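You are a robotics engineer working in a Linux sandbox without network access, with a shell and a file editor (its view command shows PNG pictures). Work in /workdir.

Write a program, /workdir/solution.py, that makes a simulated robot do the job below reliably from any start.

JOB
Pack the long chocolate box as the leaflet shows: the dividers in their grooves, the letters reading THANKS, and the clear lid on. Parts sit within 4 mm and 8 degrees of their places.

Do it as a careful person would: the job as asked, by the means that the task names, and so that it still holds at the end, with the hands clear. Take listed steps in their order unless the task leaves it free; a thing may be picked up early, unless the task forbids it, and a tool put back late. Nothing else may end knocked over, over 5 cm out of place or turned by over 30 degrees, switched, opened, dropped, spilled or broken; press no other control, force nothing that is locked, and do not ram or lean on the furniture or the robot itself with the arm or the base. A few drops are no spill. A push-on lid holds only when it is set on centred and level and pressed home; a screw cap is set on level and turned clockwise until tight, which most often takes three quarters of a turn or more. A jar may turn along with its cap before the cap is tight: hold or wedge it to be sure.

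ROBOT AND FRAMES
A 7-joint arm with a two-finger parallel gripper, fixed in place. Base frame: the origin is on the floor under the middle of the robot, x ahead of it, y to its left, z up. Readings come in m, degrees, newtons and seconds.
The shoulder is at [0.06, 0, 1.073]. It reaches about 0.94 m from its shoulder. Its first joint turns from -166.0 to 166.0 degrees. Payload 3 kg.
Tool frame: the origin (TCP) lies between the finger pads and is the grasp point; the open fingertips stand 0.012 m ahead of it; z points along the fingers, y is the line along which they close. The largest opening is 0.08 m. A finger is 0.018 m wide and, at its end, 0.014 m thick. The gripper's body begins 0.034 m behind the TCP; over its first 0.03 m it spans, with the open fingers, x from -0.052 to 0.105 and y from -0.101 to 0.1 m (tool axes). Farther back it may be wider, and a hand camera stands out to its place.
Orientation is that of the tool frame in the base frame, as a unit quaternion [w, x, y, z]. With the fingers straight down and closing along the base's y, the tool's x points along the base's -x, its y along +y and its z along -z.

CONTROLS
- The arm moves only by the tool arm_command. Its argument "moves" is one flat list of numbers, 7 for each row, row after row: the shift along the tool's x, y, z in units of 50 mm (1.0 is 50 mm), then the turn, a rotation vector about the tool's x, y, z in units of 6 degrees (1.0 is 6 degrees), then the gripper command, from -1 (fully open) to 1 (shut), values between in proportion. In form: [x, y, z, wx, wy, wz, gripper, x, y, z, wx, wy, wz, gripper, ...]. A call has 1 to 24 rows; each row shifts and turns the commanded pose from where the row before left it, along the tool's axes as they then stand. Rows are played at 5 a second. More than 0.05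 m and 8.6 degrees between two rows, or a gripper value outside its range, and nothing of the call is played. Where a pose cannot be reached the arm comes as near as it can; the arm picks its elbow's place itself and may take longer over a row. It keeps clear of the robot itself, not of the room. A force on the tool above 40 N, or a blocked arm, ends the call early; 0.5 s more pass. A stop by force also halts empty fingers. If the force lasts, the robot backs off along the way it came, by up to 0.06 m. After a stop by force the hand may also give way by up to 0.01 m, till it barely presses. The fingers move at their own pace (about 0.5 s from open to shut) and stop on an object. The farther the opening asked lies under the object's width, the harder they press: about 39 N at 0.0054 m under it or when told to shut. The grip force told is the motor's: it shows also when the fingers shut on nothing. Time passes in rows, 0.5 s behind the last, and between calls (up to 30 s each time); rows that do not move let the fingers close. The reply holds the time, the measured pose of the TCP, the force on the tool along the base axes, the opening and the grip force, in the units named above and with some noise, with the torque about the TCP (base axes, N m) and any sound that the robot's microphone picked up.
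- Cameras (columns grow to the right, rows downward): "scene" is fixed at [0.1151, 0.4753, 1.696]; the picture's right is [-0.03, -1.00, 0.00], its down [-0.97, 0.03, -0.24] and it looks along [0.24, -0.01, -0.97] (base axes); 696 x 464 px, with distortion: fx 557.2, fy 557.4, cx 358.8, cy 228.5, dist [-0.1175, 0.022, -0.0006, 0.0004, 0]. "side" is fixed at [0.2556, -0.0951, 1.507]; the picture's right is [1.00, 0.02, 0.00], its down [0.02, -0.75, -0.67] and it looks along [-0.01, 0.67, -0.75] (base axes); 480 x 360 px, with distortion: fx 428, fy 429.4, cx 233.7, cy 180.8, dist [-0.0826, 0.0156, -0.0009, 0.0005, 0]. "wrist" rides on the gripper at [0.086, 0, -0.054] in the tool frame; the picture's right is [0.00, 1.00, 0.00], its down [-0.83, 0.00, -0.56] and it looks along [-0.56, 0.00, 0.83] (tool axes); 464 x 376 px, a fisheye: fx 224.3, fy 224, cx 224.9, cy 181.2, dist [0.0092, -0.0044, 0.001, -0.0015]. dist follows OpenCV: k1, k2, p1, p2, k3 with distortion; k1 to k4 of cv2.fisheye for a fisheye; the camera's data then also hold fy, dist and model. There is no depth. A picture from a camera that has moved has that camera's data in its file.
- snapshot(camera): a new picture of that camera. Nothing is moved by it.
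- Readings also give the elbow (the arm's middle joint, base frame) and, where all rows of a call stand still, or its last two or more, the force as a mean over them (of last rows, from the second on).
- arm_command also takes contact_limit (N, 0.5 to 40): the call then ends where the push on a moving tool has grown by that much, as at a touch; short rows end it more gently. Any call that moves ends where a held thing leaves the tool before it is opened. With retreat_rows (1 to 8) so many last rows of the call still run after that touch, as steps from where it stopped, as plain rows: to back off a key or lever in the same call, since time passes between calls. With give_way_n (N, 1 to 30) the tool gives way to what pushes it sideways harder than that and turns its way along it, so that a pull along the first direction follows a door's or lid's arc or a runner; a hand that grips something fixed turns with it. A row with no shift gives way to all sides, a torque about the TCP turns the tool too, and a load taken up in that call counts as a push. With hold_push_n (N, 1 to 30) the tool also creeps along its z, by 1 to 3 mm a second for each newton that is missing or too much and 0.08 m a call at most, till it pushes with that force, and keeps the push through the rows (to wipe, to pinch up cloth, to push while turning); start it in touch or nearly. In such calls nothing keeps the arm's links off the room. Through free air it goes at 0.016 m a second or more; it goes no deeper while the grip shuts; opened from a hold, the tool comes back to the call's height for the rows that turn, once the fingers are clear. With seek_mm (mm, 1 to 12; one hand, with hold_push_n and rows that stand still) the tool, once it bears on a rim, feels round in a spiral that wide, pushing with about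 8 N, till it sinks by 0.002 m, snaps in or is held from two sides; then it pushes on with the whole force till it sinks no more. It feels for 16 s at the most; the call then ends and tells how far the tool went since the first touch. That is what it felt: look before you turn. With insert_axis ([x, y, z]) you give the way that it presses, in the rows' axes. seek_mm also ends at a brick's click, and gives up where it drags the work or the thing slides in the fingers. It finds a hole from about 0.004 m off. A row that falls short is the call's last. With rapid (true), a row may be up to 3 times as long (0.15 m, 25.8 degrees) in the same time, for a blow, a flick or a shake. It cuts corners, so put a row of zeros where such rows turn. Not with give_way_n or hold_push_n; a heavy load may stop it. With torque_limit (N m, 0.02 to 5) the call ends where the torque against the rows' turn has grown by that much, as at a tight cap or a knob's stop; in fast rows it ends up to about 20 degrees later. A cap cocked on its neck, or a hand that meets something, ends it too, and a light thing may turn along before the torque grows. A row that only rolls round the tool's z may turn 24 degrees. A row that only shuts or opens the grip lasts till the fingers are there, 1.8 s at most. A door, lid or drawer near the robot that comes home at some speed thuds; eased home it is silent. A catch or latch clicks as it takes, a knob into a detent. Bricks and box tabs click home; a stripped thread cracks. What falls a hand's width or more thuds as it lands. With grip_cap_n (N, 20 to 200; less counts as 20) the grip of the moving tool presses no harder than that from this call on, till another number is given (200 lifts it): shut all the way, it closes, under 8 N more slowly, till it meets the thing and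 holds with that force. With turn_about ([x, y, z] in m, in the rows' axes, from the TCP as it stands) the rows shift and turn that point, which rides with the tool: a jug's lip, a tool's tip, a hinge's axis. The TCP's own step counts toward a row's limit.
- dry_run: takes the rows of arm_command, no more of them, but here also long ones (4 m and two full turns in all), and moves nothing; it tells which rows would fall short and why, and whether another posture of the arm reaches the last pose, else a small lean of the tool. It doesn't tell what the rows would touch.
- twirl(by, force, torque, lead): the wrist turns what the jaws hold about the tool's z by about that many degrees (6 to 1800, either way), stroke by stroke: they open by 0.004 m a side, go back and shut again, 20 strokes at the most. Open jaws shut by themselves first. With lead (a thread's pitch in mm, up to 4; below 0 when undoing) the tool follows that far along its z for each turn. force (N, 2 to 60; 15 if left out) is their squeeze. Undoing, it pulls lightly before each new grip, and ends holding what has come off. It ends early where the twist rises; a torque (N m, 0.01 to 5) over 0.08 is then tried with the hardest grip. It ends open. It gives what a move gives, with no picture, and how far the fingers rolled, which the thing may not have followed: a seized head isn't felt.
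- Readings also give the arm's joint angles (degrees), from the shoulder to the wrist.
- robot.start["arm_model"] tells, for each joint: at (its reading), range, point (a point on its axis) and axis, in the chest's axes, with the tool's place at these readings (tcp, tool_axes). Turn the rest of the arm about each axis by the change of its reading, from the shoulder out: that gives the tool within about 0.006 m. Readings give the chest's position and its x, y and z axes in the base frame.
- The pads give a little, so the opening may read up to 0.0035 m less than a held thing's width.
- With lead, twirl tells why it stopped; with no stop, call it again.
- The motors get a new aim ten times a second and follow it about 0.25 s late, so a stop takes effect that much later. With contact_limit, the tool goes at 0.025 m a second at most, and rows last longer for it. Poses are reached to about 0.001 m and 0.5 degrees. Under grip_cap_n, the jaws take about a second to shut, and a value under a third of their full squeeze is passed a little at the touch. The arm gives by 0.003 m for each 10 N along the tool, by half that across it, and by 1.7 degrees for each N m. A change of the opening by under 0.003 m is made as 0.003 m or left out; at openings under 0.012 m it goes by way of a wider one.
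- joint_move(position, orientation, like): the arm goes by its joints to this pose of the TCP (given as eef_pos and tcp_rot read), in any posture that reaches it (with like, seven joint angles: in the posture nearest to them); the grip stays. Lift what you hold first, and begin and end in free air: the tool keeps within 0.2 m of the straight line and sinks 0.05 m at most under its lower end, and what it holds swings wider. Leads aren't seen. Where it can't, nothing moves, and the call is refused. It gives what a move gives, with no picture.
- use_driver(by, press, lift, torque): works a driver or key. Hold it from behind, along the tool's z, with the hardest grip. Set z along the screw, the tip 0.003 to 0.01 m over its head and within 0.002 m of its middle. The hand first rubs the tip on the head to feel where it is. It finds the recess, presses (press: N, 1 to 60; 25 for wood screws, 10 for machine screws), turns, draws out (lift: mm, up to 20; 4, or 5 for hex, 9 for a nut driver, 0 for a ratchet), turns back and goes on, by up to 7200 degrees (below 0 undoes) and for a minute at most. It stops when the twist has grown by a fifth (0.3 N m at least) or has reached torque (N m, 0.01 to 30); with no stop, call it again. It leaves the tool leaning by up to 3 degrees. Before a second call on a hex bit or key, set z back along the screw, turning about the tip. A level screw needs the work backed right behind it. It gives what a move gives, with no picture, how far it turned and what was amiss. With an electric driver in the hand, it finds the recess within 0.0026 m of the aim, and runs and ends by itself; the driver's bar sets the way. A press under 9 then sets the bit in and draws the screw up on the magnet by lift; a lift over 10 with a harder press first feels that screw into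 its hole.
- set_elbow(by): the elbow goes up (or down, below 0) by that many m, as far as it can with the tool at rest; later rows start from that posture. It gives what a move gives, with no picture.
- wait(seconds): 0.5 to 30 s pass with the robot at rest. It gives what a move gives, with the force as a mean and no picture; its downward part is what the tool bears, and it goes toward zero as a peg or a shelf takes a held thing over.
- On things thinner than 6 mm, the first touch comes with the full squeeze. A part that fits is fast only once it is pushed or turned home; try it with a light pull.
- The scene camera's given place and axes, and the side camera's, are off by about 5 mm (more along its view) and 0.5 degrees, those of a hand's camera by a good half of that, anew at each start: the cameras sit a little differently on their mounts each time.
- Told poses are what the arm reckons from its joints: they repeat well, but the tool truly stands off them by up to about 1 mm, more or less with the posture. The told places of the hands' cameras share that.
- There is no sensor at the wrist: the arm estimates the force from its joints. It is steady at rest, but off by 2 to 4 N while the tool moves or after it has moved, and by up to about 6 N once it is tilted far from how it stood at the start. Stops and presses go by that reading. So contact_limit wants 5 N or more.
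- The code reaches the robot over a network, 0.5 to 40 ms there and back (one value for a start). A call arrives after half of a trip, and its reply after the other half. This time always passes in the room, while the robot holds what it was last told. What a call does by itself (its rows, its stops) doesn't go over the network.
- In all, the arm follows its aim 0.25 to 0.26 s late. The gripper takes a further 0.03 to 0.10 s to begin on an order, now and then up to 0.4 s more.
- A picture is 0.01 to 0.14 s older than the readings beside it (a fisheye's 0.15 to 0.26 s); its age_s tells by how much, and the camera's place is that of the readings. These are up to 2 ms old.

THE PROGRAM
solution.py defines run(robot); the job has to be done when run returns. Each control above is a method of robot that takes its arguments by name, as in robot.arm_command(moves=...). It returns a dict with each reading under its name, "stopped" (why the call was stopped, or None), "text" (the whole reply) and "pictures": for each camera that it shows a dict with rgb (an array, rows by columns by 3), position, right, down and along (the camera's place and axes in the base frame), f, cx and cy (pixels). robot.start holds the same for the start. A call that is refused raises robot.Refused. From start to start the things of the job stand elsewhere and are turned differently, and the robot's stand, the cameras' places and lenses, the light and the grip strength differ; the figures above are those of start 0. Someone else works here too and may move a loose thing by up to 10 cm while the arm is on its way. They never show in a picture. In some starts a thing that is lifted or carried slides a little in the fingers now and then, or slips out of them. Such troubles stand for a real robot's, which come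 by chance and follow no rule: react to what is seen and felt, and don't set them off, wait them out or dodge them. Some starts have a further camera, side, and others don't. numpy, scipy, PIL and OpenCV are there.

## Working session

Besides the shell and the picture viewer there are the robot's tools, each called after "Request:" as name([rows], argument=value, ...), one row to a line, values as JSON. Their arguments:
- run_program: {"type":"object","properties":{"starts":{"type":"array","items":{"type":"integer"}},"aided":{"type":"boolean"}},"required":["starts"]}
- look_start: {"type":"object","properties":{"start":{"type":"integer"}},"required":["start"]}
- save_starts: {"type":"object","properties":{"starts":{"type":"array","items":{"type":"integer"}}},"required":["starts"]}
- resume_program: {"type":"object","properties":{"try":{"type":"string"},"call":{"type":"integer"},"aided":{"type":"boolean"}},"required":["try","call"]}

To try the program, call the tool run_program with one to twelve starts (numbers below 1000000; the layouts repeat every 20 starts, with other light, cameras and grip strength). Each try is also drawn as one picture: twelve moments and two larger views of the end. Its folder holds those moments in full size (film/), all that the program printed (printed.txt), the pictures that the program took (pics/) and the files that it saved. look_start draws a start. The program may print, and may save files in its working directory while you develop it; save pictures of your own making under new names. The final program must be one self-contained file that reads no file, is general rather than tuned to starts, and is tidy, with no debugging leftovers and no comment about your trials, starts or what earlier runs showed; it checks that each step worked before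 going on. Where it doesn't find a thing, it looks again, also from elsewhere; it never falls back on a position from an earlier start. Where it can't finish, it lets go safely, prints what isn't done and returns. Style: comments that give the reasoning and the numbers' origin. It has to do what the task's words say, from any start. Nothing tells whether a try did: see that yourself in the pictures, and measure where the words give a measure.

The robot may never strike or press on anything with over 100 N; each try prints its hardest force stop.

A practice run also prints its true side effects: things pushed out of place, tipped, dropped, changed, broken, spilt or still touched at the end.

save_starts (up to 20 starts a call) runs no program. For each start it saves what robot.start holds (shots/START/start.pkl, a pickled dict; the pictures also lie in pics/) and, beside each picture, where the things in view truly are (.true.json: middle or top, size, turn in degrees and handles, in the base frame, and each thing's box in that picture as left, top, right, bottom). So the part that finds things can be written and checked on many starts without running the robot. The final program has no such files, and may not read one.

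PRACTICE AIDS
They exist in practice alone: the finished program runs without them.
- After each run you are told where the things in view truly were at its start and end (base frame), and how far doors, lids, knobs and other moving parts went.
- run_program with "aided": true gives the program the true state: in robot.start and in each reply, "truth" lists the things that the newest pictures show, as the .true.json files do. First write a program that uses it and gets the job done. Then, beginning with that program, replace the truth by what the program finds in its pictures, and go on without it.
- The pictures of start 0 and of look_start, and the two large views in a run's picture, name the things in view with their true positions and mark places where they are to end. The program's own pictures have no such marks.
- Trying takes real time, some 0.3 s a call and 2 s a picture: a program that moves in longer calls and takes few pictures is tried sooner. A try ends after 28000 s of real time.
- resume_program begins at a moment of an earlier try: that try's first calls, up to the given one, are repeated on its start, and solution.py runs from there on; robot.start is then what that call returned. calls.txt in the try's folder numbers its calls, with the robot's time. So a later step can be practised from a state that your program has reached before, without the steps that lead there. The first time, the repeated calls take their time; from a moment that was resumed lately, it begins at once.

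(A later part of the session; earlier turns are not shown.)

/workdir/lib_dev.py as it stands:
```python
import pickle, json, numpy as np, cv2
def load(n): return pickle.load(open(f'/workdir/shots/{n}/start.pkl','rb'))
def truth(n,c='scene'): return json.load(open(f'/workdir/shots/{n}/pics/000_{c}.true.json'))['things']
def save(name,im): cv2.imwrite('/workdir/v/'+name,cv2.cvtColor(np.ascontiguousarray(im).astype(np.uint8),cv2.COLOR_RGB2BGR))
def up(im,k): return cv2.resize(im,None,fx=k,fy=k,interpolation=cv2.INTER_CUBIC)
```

View /workdir/v/a.png

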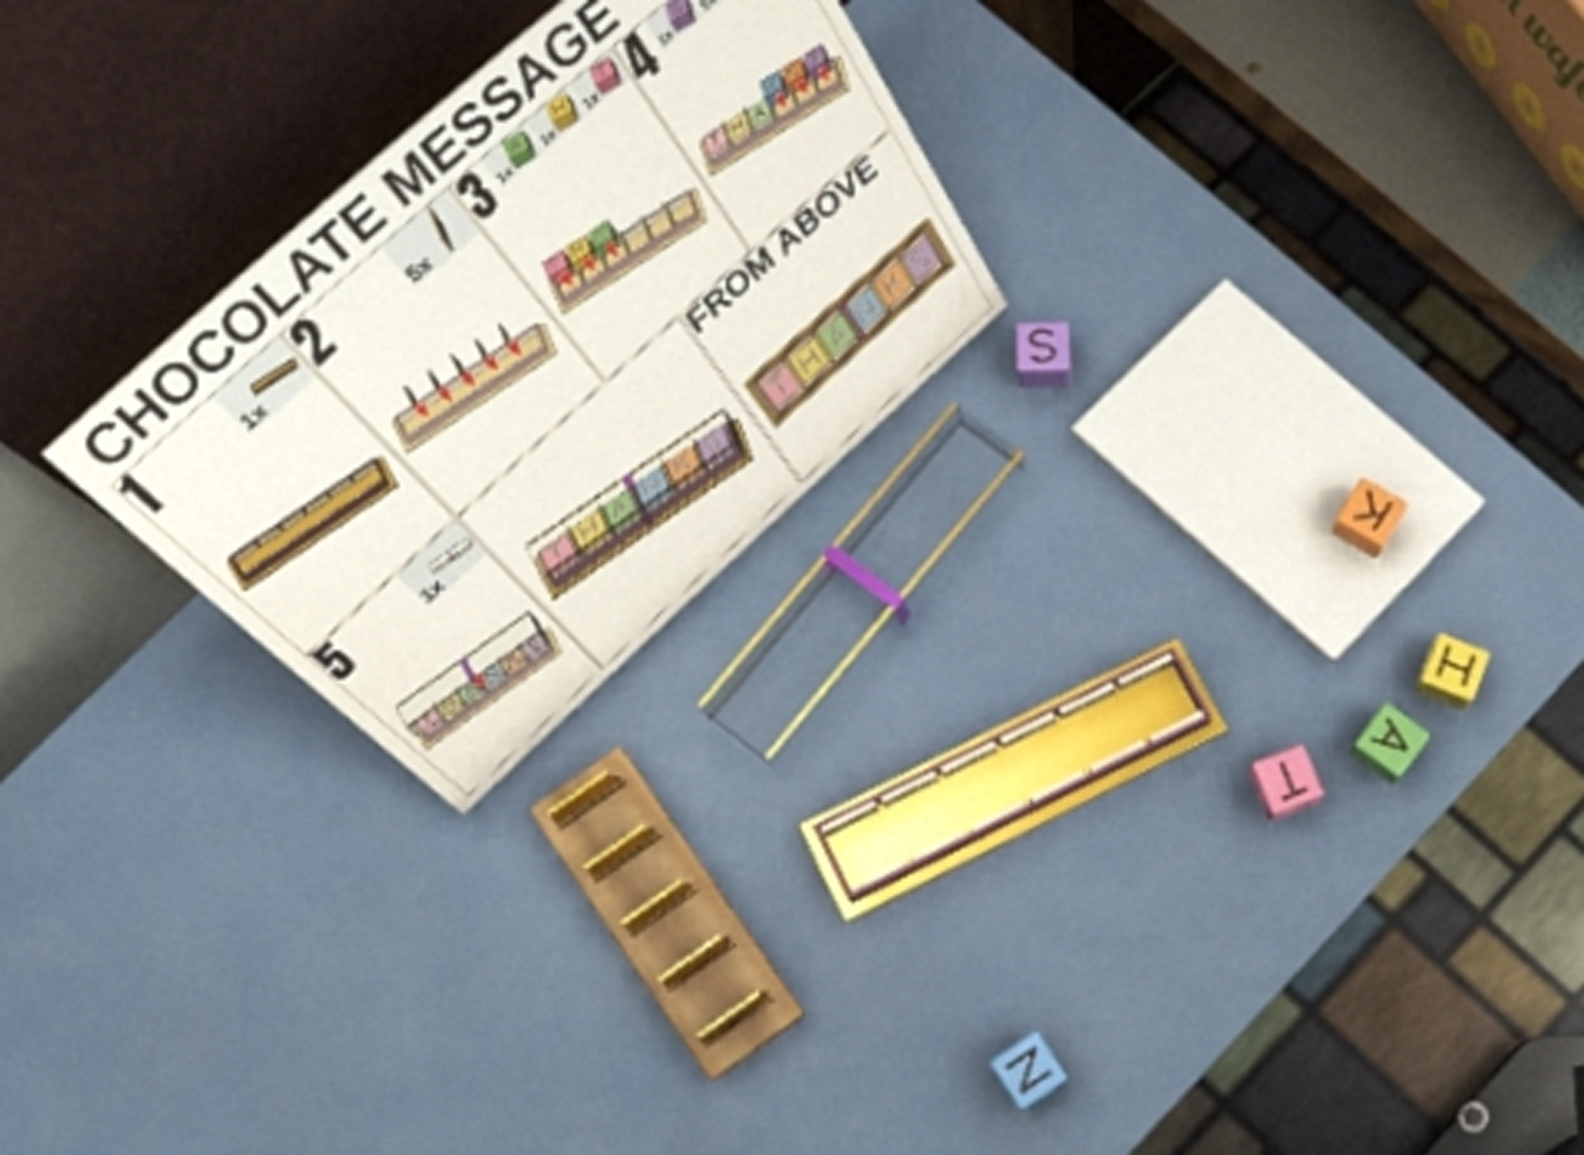

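View /workdir/v/m0.png

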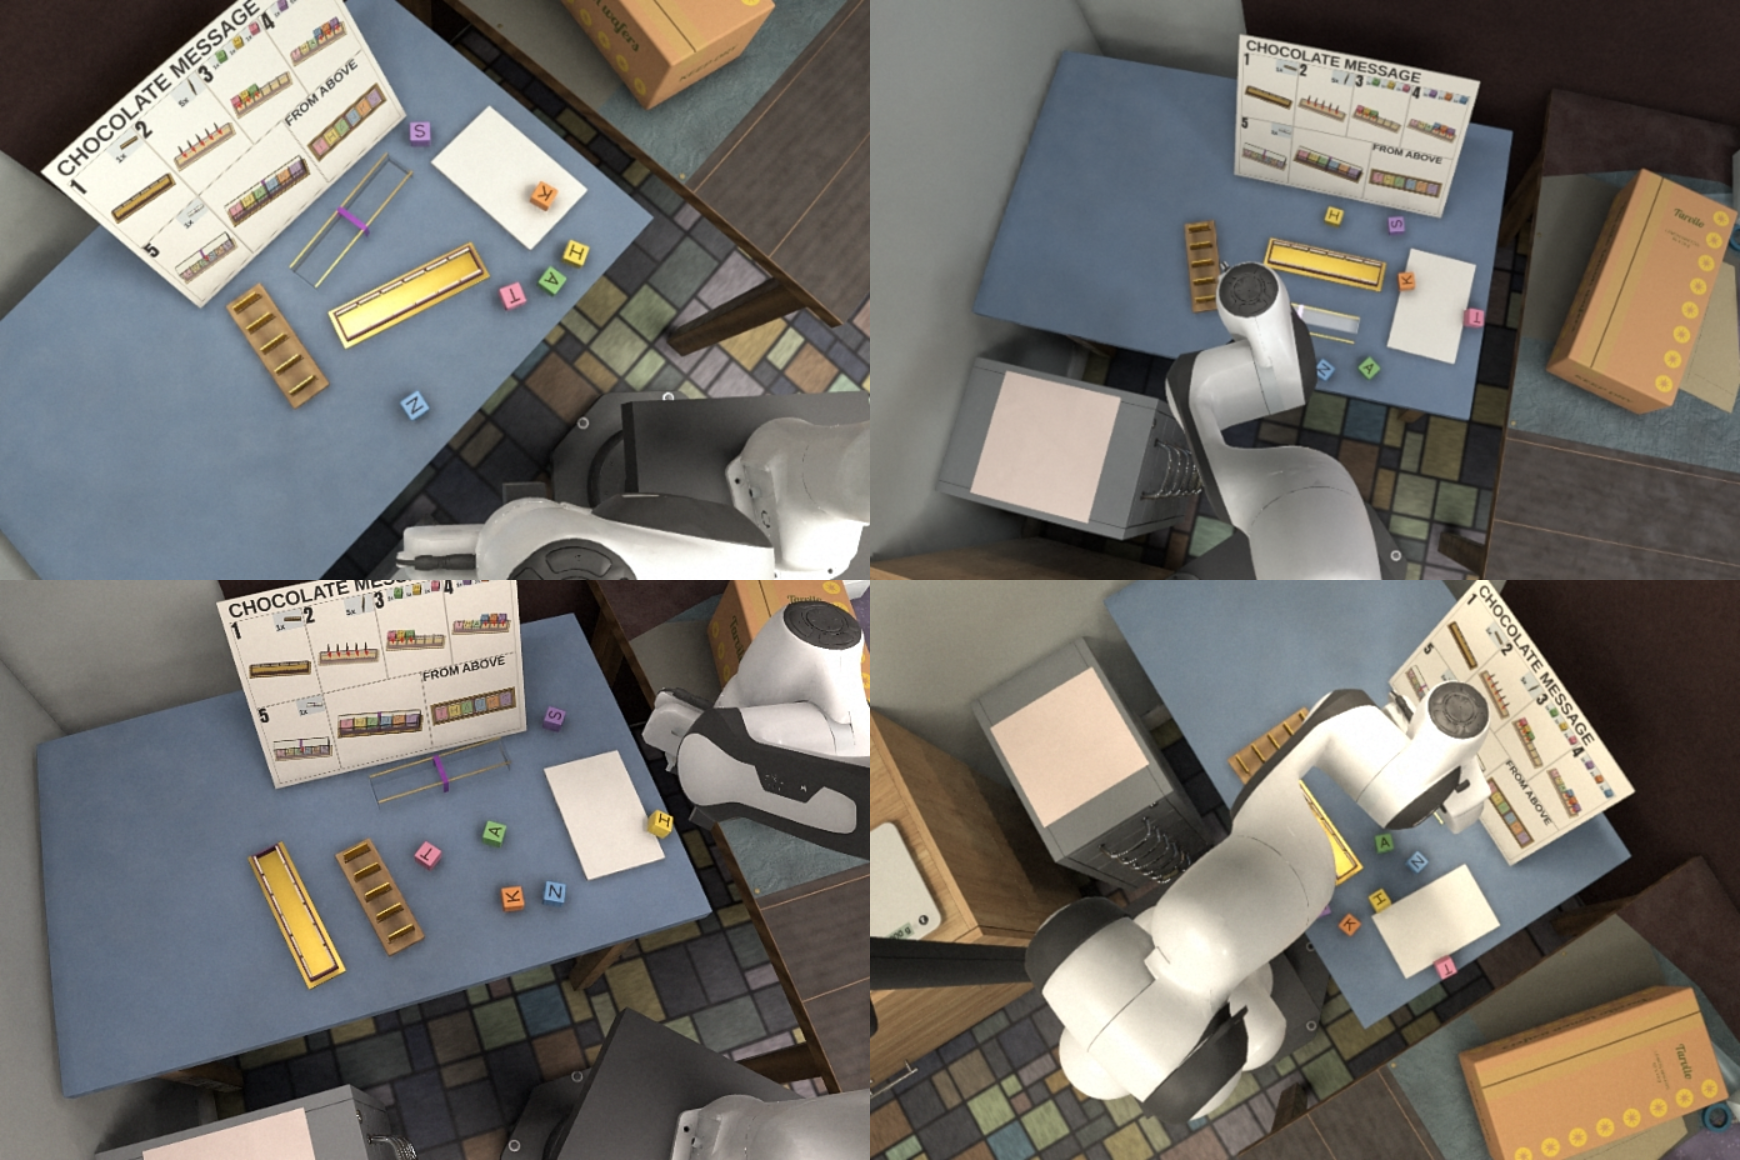

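View /workdir/v/m4.png

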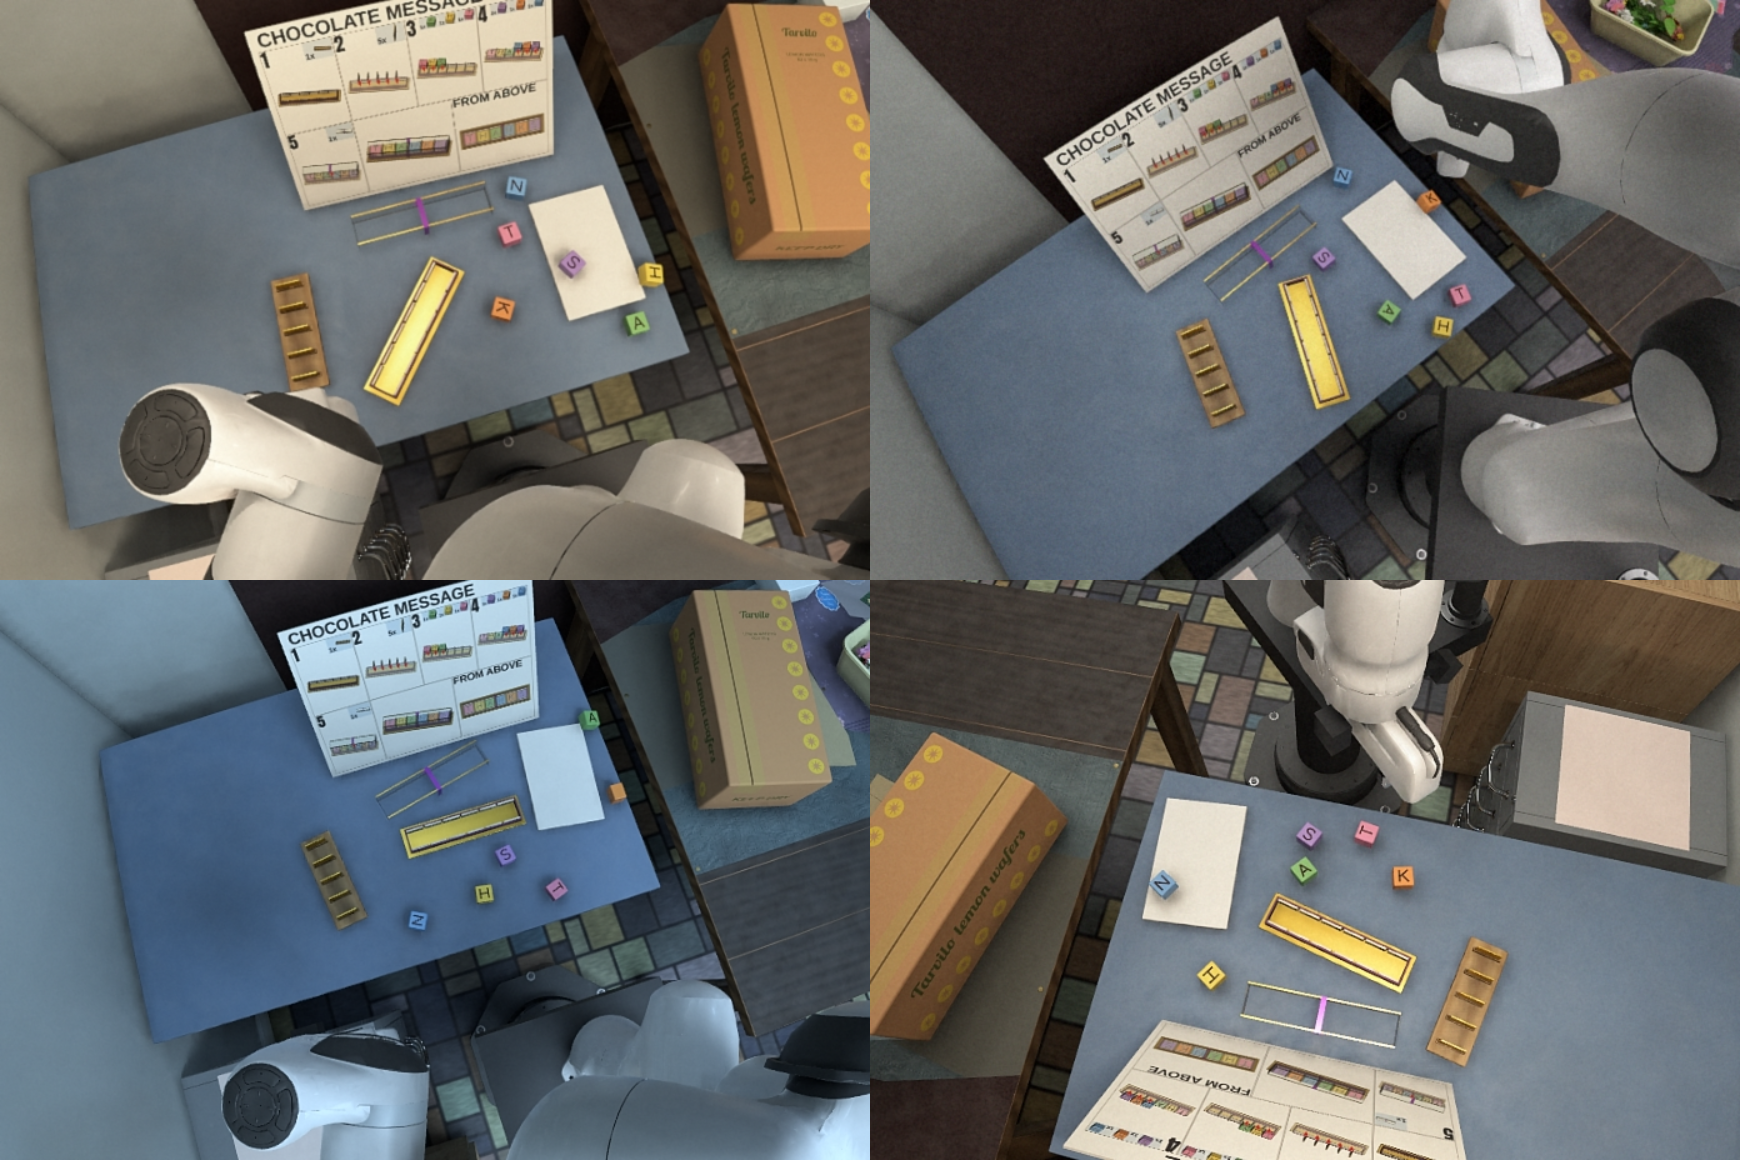

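View /workdir/v/m8.png

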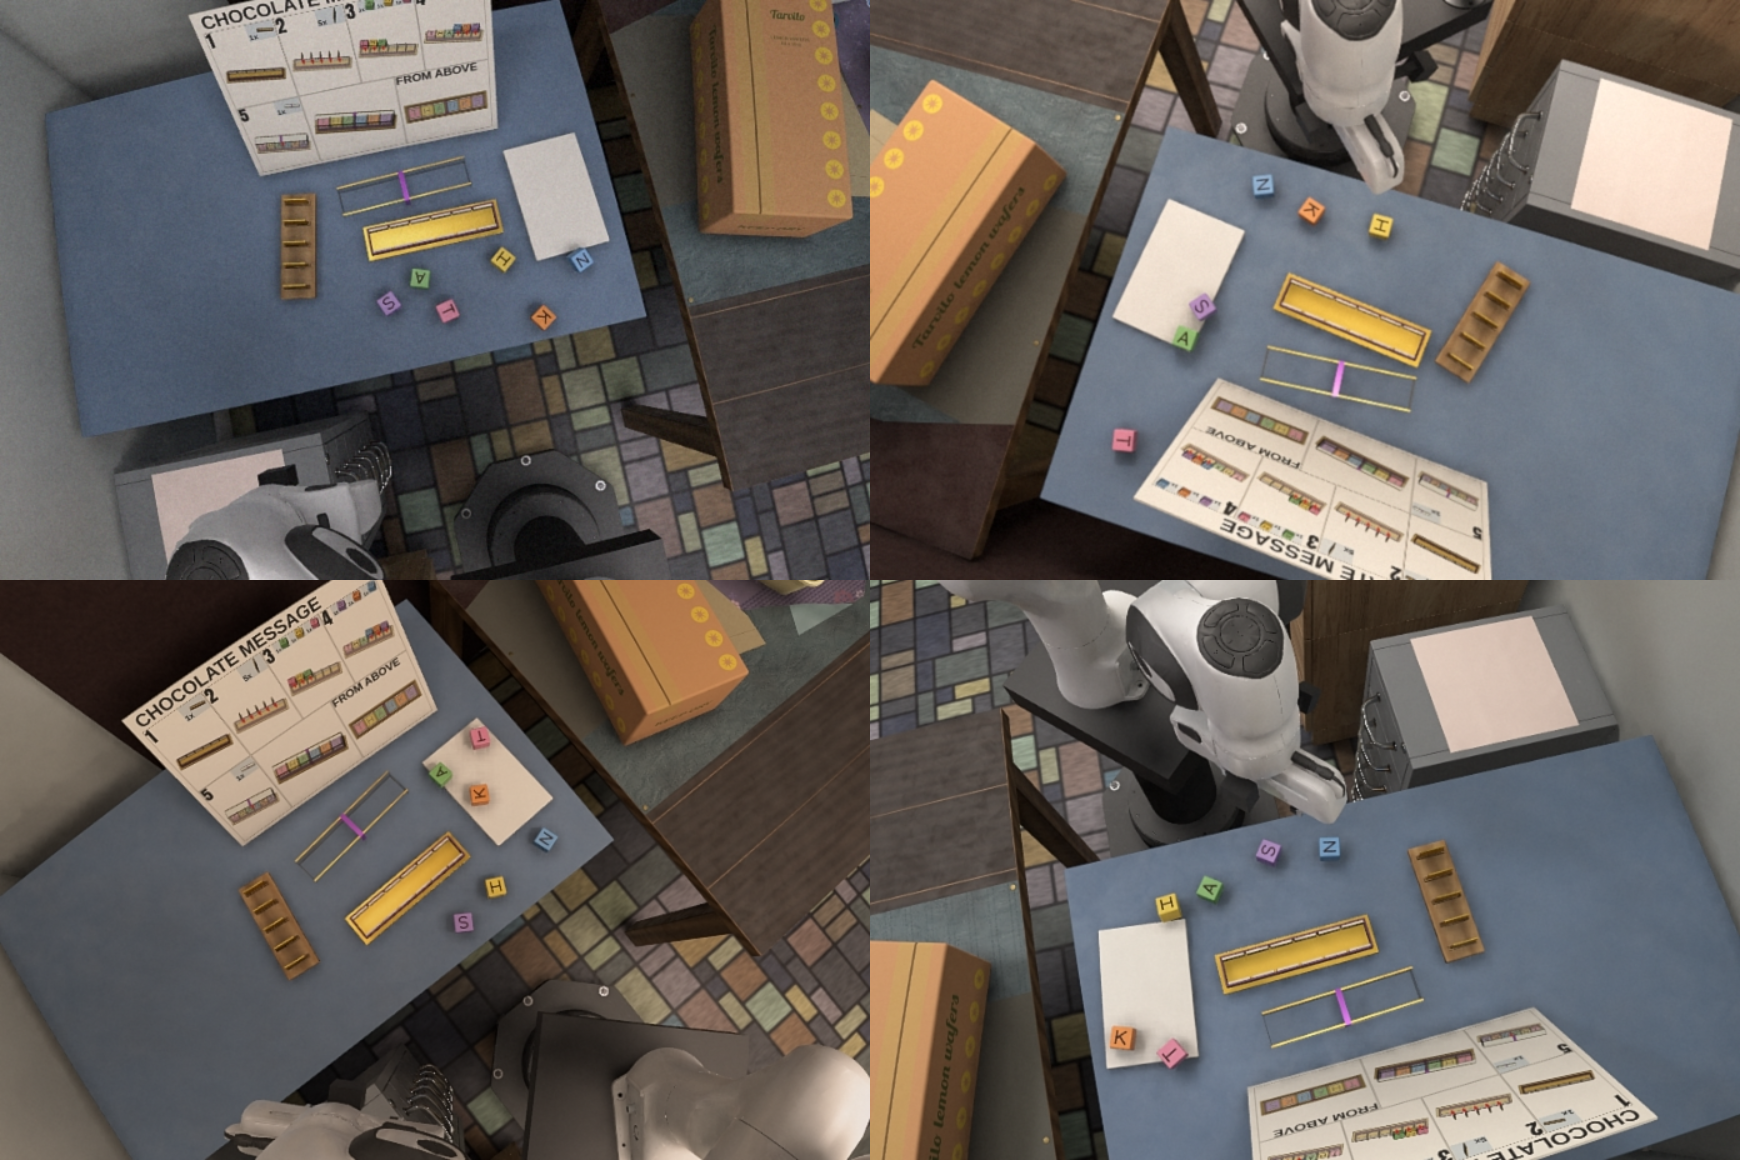

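View /workdir/v/m12.png

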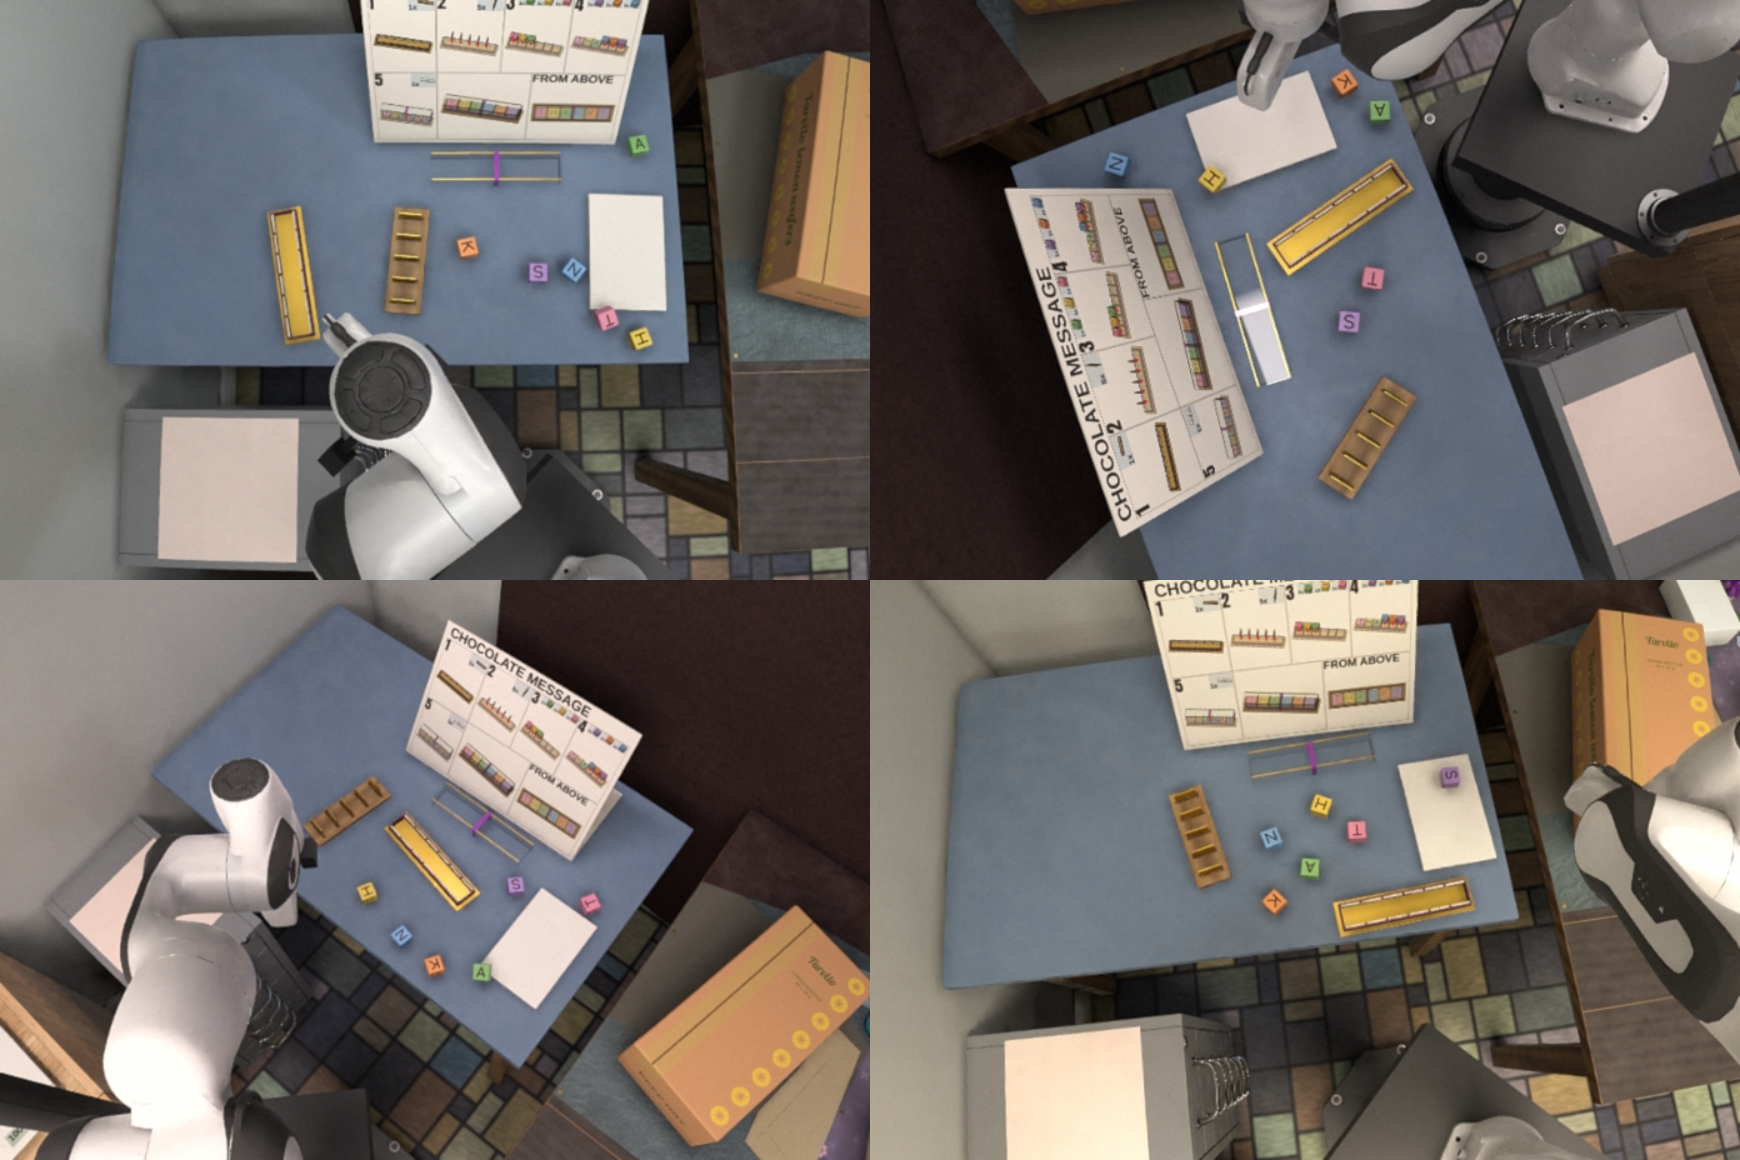

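View /workdir/v/m16.png

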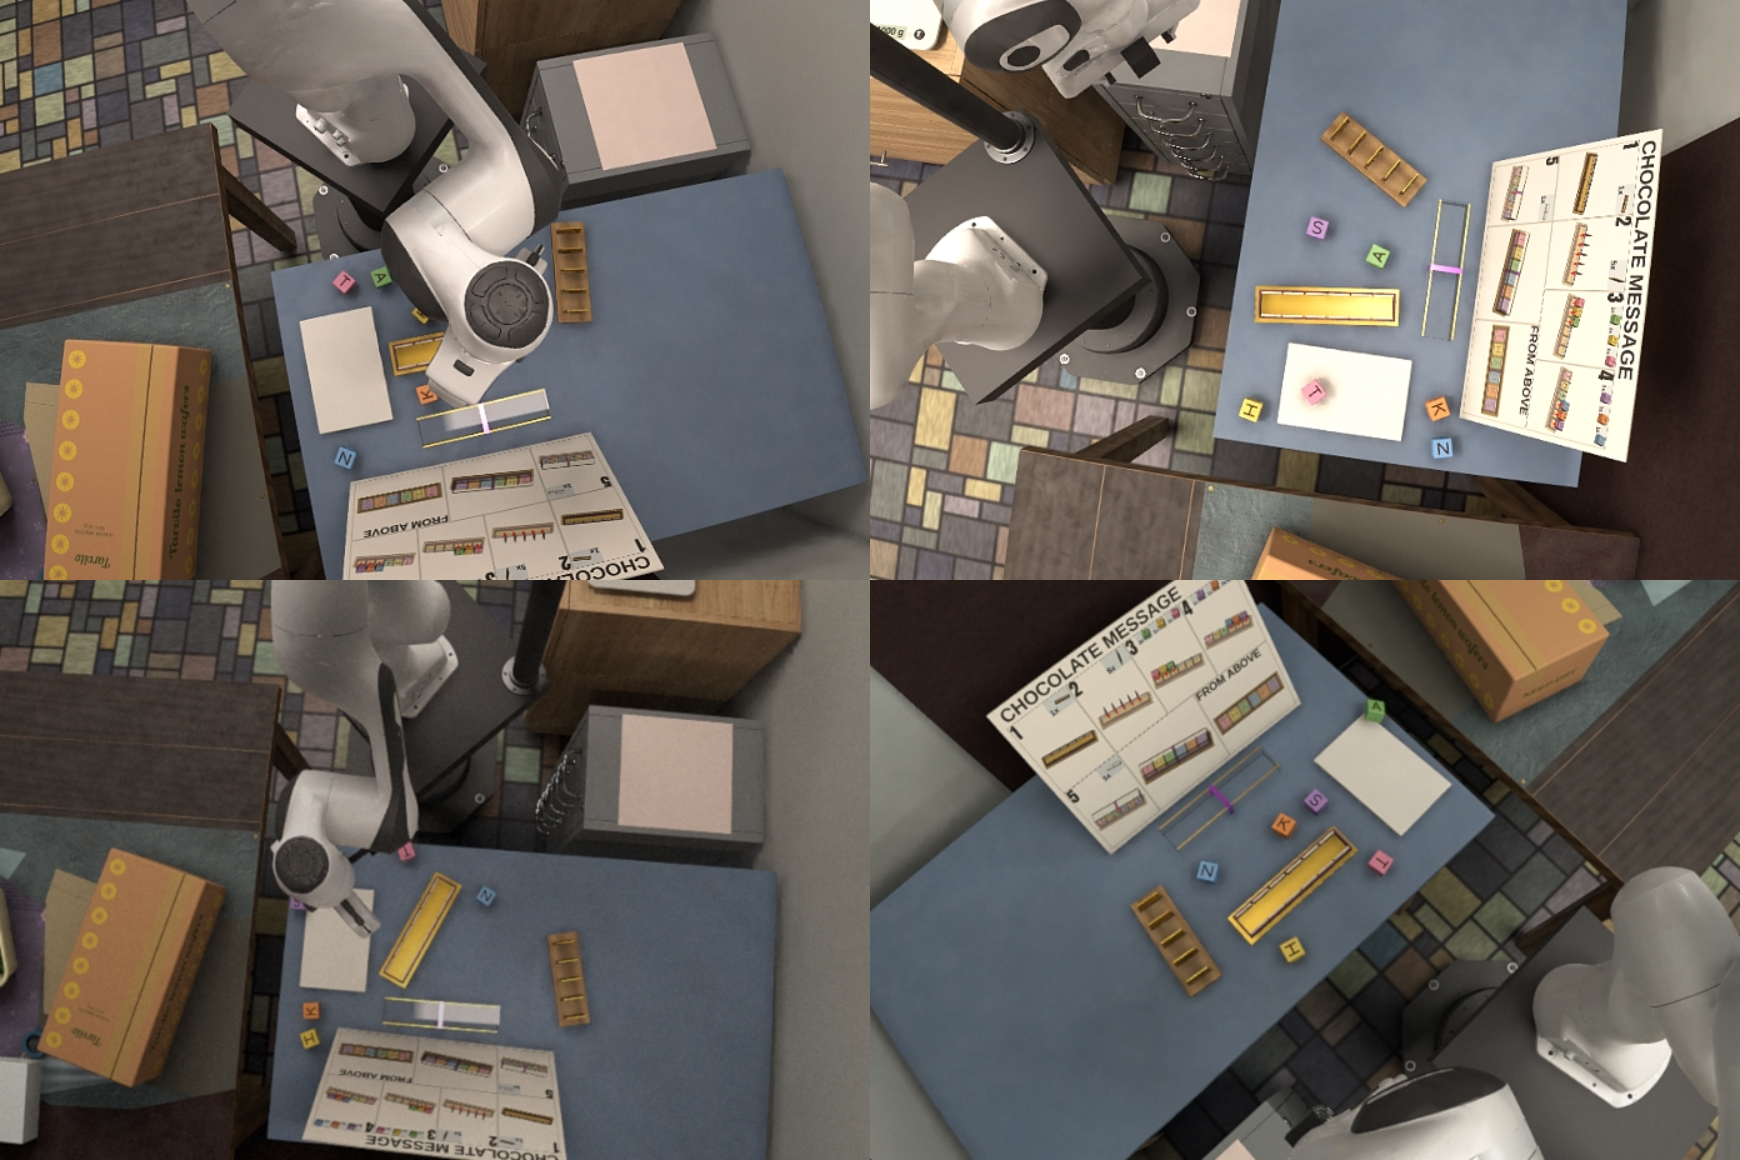

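```bash
cd /workdir; python3 -c "
from lib_dev import *
for i in range(20):
    d={}
    for c in ['scene','side','wrist']:
        for t in truth(i,c):
            d[(t['name'],tuple(t['centre']))]=t
    print('---',i)
    div=[]
    for t in d.values():
        if 'divider' in t['name']: div.append(t); continue
        if 'letter' in t['name'] and t['tilt']==0 and t['foot_top_z'][0]==.72: print(t['name'][:3],t['centre'][:2],end='; '); continue
        print('\n',t['name'][:12],t['centre'],t['yaw'],t['tilt'],t['foot_top_z'], t['size'] if i==0 or t['tilt'] else '', end='; ')
    print('\n div',len(div),np.mean([t['centre'] for t in div],0).round(3),[t['yaw'] for t in div],[t['tilt'] for t in div])
"
```

```text
--- 0

 long chocola [0.326, 0.519, 0.729] -64.0 0 [0.72, 0.738] [0.231, 0.059, 0.018]; pin [0.316, 0.373]; yel [0.376, 0.279]; gre [0.336, 0.316]; blu [0.167, 0.514]; 
 orange lette [0.463, 0.32, 0.74] 57.0 0 [0.728, 0.753] [0.03, 0.03, 0.025]; pur [0.57, 0.499]; 
 clear chocol [0.433, 0.598, 0.736] -39.0 0 [0.72, 0.752] [0.222, 0.05, 0.032]; 
 div 5 [0.257 0.708 0.743] [-55.0, -55.0, -55.0, -55.0, -55.0] [0, 0, 0, 0, 0]
--- 1

 long chocola [0.374, 0.546, 0.729] -46.0 0 [0.72, 0.738] ; 
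 pink letter  [0.549, 0.302, 0.737] 141.0 20 [0.72, 0.753] [0.03, 0.03, 0.025]; yel [0.44, 0.615]; gre [0.331, 0.331]; blu [0.26, 0.374]; 
 orange lette [0.482, 0.429, 0.74] 62.0 0 [0.728, 0.753] ; pur [0.531, 0.534]; 
 clear chocol [0.272, 0.478, 0.736] 134.0 0 [0.72, 0.752] ; 
 setting boar [0.501, 0.367, 0.724] -48.0 0 [0.72, 0.728] ; 
 div 6 [0.177 0.671 0.741] [-25.0, -25.0, -25.0, -25.0, -25.0, -25.0] [0, 0, 0, 0, 0, 0]
--- 2

 long chocola [0.061, 0.703, 0.729] 57.0 0 [0.72, 0.738] ; pin [0.232, 0.572]; 
 yellow lette [0.45, 0.281, 0.738] 99.0 19 [0.72, 0.757] [0.03, 0.03, 0.025]; gre [0.312, 0.5]; blu [0.268, 0.378]; ora [0.231, 0.429]; pur [0.547, 0.508]; 
 clear chocol [0.363, 0.622, 0.736] -42.0 0 [0.72, 0.752] ; 
 setting boar [0.431, 0.368, 0.724] -45.0 0 [0.72, 0.728] ; 
 sealed wafer [0.754, 0.165, 0.791] -60.0 1 [0.72, 0.863] [0.195, 0.4, 0.14]; 
 div 5 [0.144 0.606 0.743] [-32.0, -32.0, -32.0, -32.0, -32.0] [0, 0, 0, 0, 0]
--- 3

 long chocola [0.333, 0.165, 0.729] -87.0 0 [0.72, 0.738] ; 
 pink letter  [0.396, -0.18, 0.736] 174.0 19 [0.72, 0.753] [0.03, 0.03, 0.025]; 
 yellow lette [0.36, -0.017, 0.736] -90.0 18 [0.72, 0.753] [0.03, 0.03, 0.025]; gre [0.424, 0.069]; blu [0.456, 0.006]; ora [0.291, -0.025]; pur [0.262, 0.029]; 
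 clear chocol [0.55, 0.151, 0.736] -87.0 0 [0.72, 0.752] ; 
 chocolate le [0.699, 0.12, 0.853] -90.0 0 [0.72, 0.985] ; 
 setting boar [0.43, -0.102, 0.724] -93.0 0 [0.72, 0.728] ; 
 div 6 [0.351 0.335 0.741] [-86.0, -86.0, -86.0, -86.0, -86.0, -86.0] [0, 0, 0, 0, 0, 0]
--- 4

 long chocola [0.419, 0.15, 0.729] -42.0 0 [0.72, 0.738] ; pin [0.522, -0.034]; 
 yellow lette [0.396, -0.227, 0.737] 162.0 15 [0.72, 0.754] [0.03, 0.03, 0.025]; gre [0.33, -0.177]; blu [0.595, -0.068]; ora [0.409, 0.013]; 
 purple lette [0.446, -0.111, 0.74] -152.0 0 [0.728, 0.753] ; 
 clear chocol [0.589, 0.09, 0.736] -90.0 0 [0.72, 0.752] ; 
 div 6 [0.463 0.322 0.741] [-92.0, -92.0, -92.0, -92.0, -92.0, -92.0] [0, 0, 0, 0, 0, 0]
--- 5

 long chocola [0.394, -0.182, 0.729] -65.0 0 [0.72, 0.738] ; pin [0.151, -0.29]; yel [0.177, -0.229]; gre [0.271, -0.244]; blu [0.381, -0.494]; 
 orange lette [0.217, -0.464, 0.736] -140.0 19 [0.72, 0.753] [0.03, 0.03, 0.025]; pur [0.395, -0.327]; 
 clear chocol [0.505, -0.32, 0.736] -131.0 0 [0.72, 0.752] ; 
 setting boar [0.257, -0.391, 0.724] -134.0 0 [0.72, 0.728] ; 
 sealed wafer [0.059, -0.719, 0.791] -149.0 1 [0.72, 0.863] [0.195, 0.4, 0.14]; 
 chocolate le [0.618, -0.443, 0.853] -135.0 0 [0.72, 0.985] ; 
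 div 5 [ 0.56  -0.102  0.743] [-149.0, -149.0, -149.0, -149.0, -149.0] [0, 0, 0, 0, 0]
--- 6

 long chocola [0.535, 0.12, 0.729] -90.0 0 [0.72, 0.738] ; pin [0.368, -0.005]; yel [0.4, 0.124]; 
 green letter [0.664, -0.18, 0.736] -97.0 18 [0.72, 0.753] [0.03, 0.03, 0.025]; blu [0.389, 0.252]; 
 orange lette [0.508, -0.177, 0.735] 179.0 90 [0.72, 0.75] [0.03, 0.03, 0.025]; pur [0.456, 0.064]; 
 clear chocol [0.633, 0.149, 0.736] -76.0 0 [0.72, 0.752] ; Traceback (most recent call last):
  File "<string>", line 13, in <module>
    print('\n',t['name'][:12],t['centre'],t['yaw'],t['tilt'],t['foot_top_z'], t['size'] if i==0 or t['tilt'] else '', end='; ')
                                          ~^^^^^^^
KeyError: 'yaw'
```

Request:
look_start(start=6)

```text
time_s: 0.0
eef_pos: [0.2147, 0.4105, 0.9985]
tcp_rot: [0.0, 0.0, 1.0, 0.001]
force: [0.0, 0.0, 0.0]
moment: [0.0, 0.0, 0.0]
grip_width: 0.08
gripper_force: 0.1
joint angles: [68.6, -13.1, 0.8, 144.8, 0.3, 48.2, 69.2]
elbow: [0.0619, 0.0092, 1.3989]
chest position: [-0.0001, -0.0, 1.0729]
chest axes: [[1.0, -0.0002, 0.0], [0.0002, 1.0, 0.0], [0.0, 0.0, 1.0]]
pictures: runs/002_start6/pics/000_scene.png, runs/002_start6/pics/000_wrist.png, runs/002_start6/pics/000_side.png
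```

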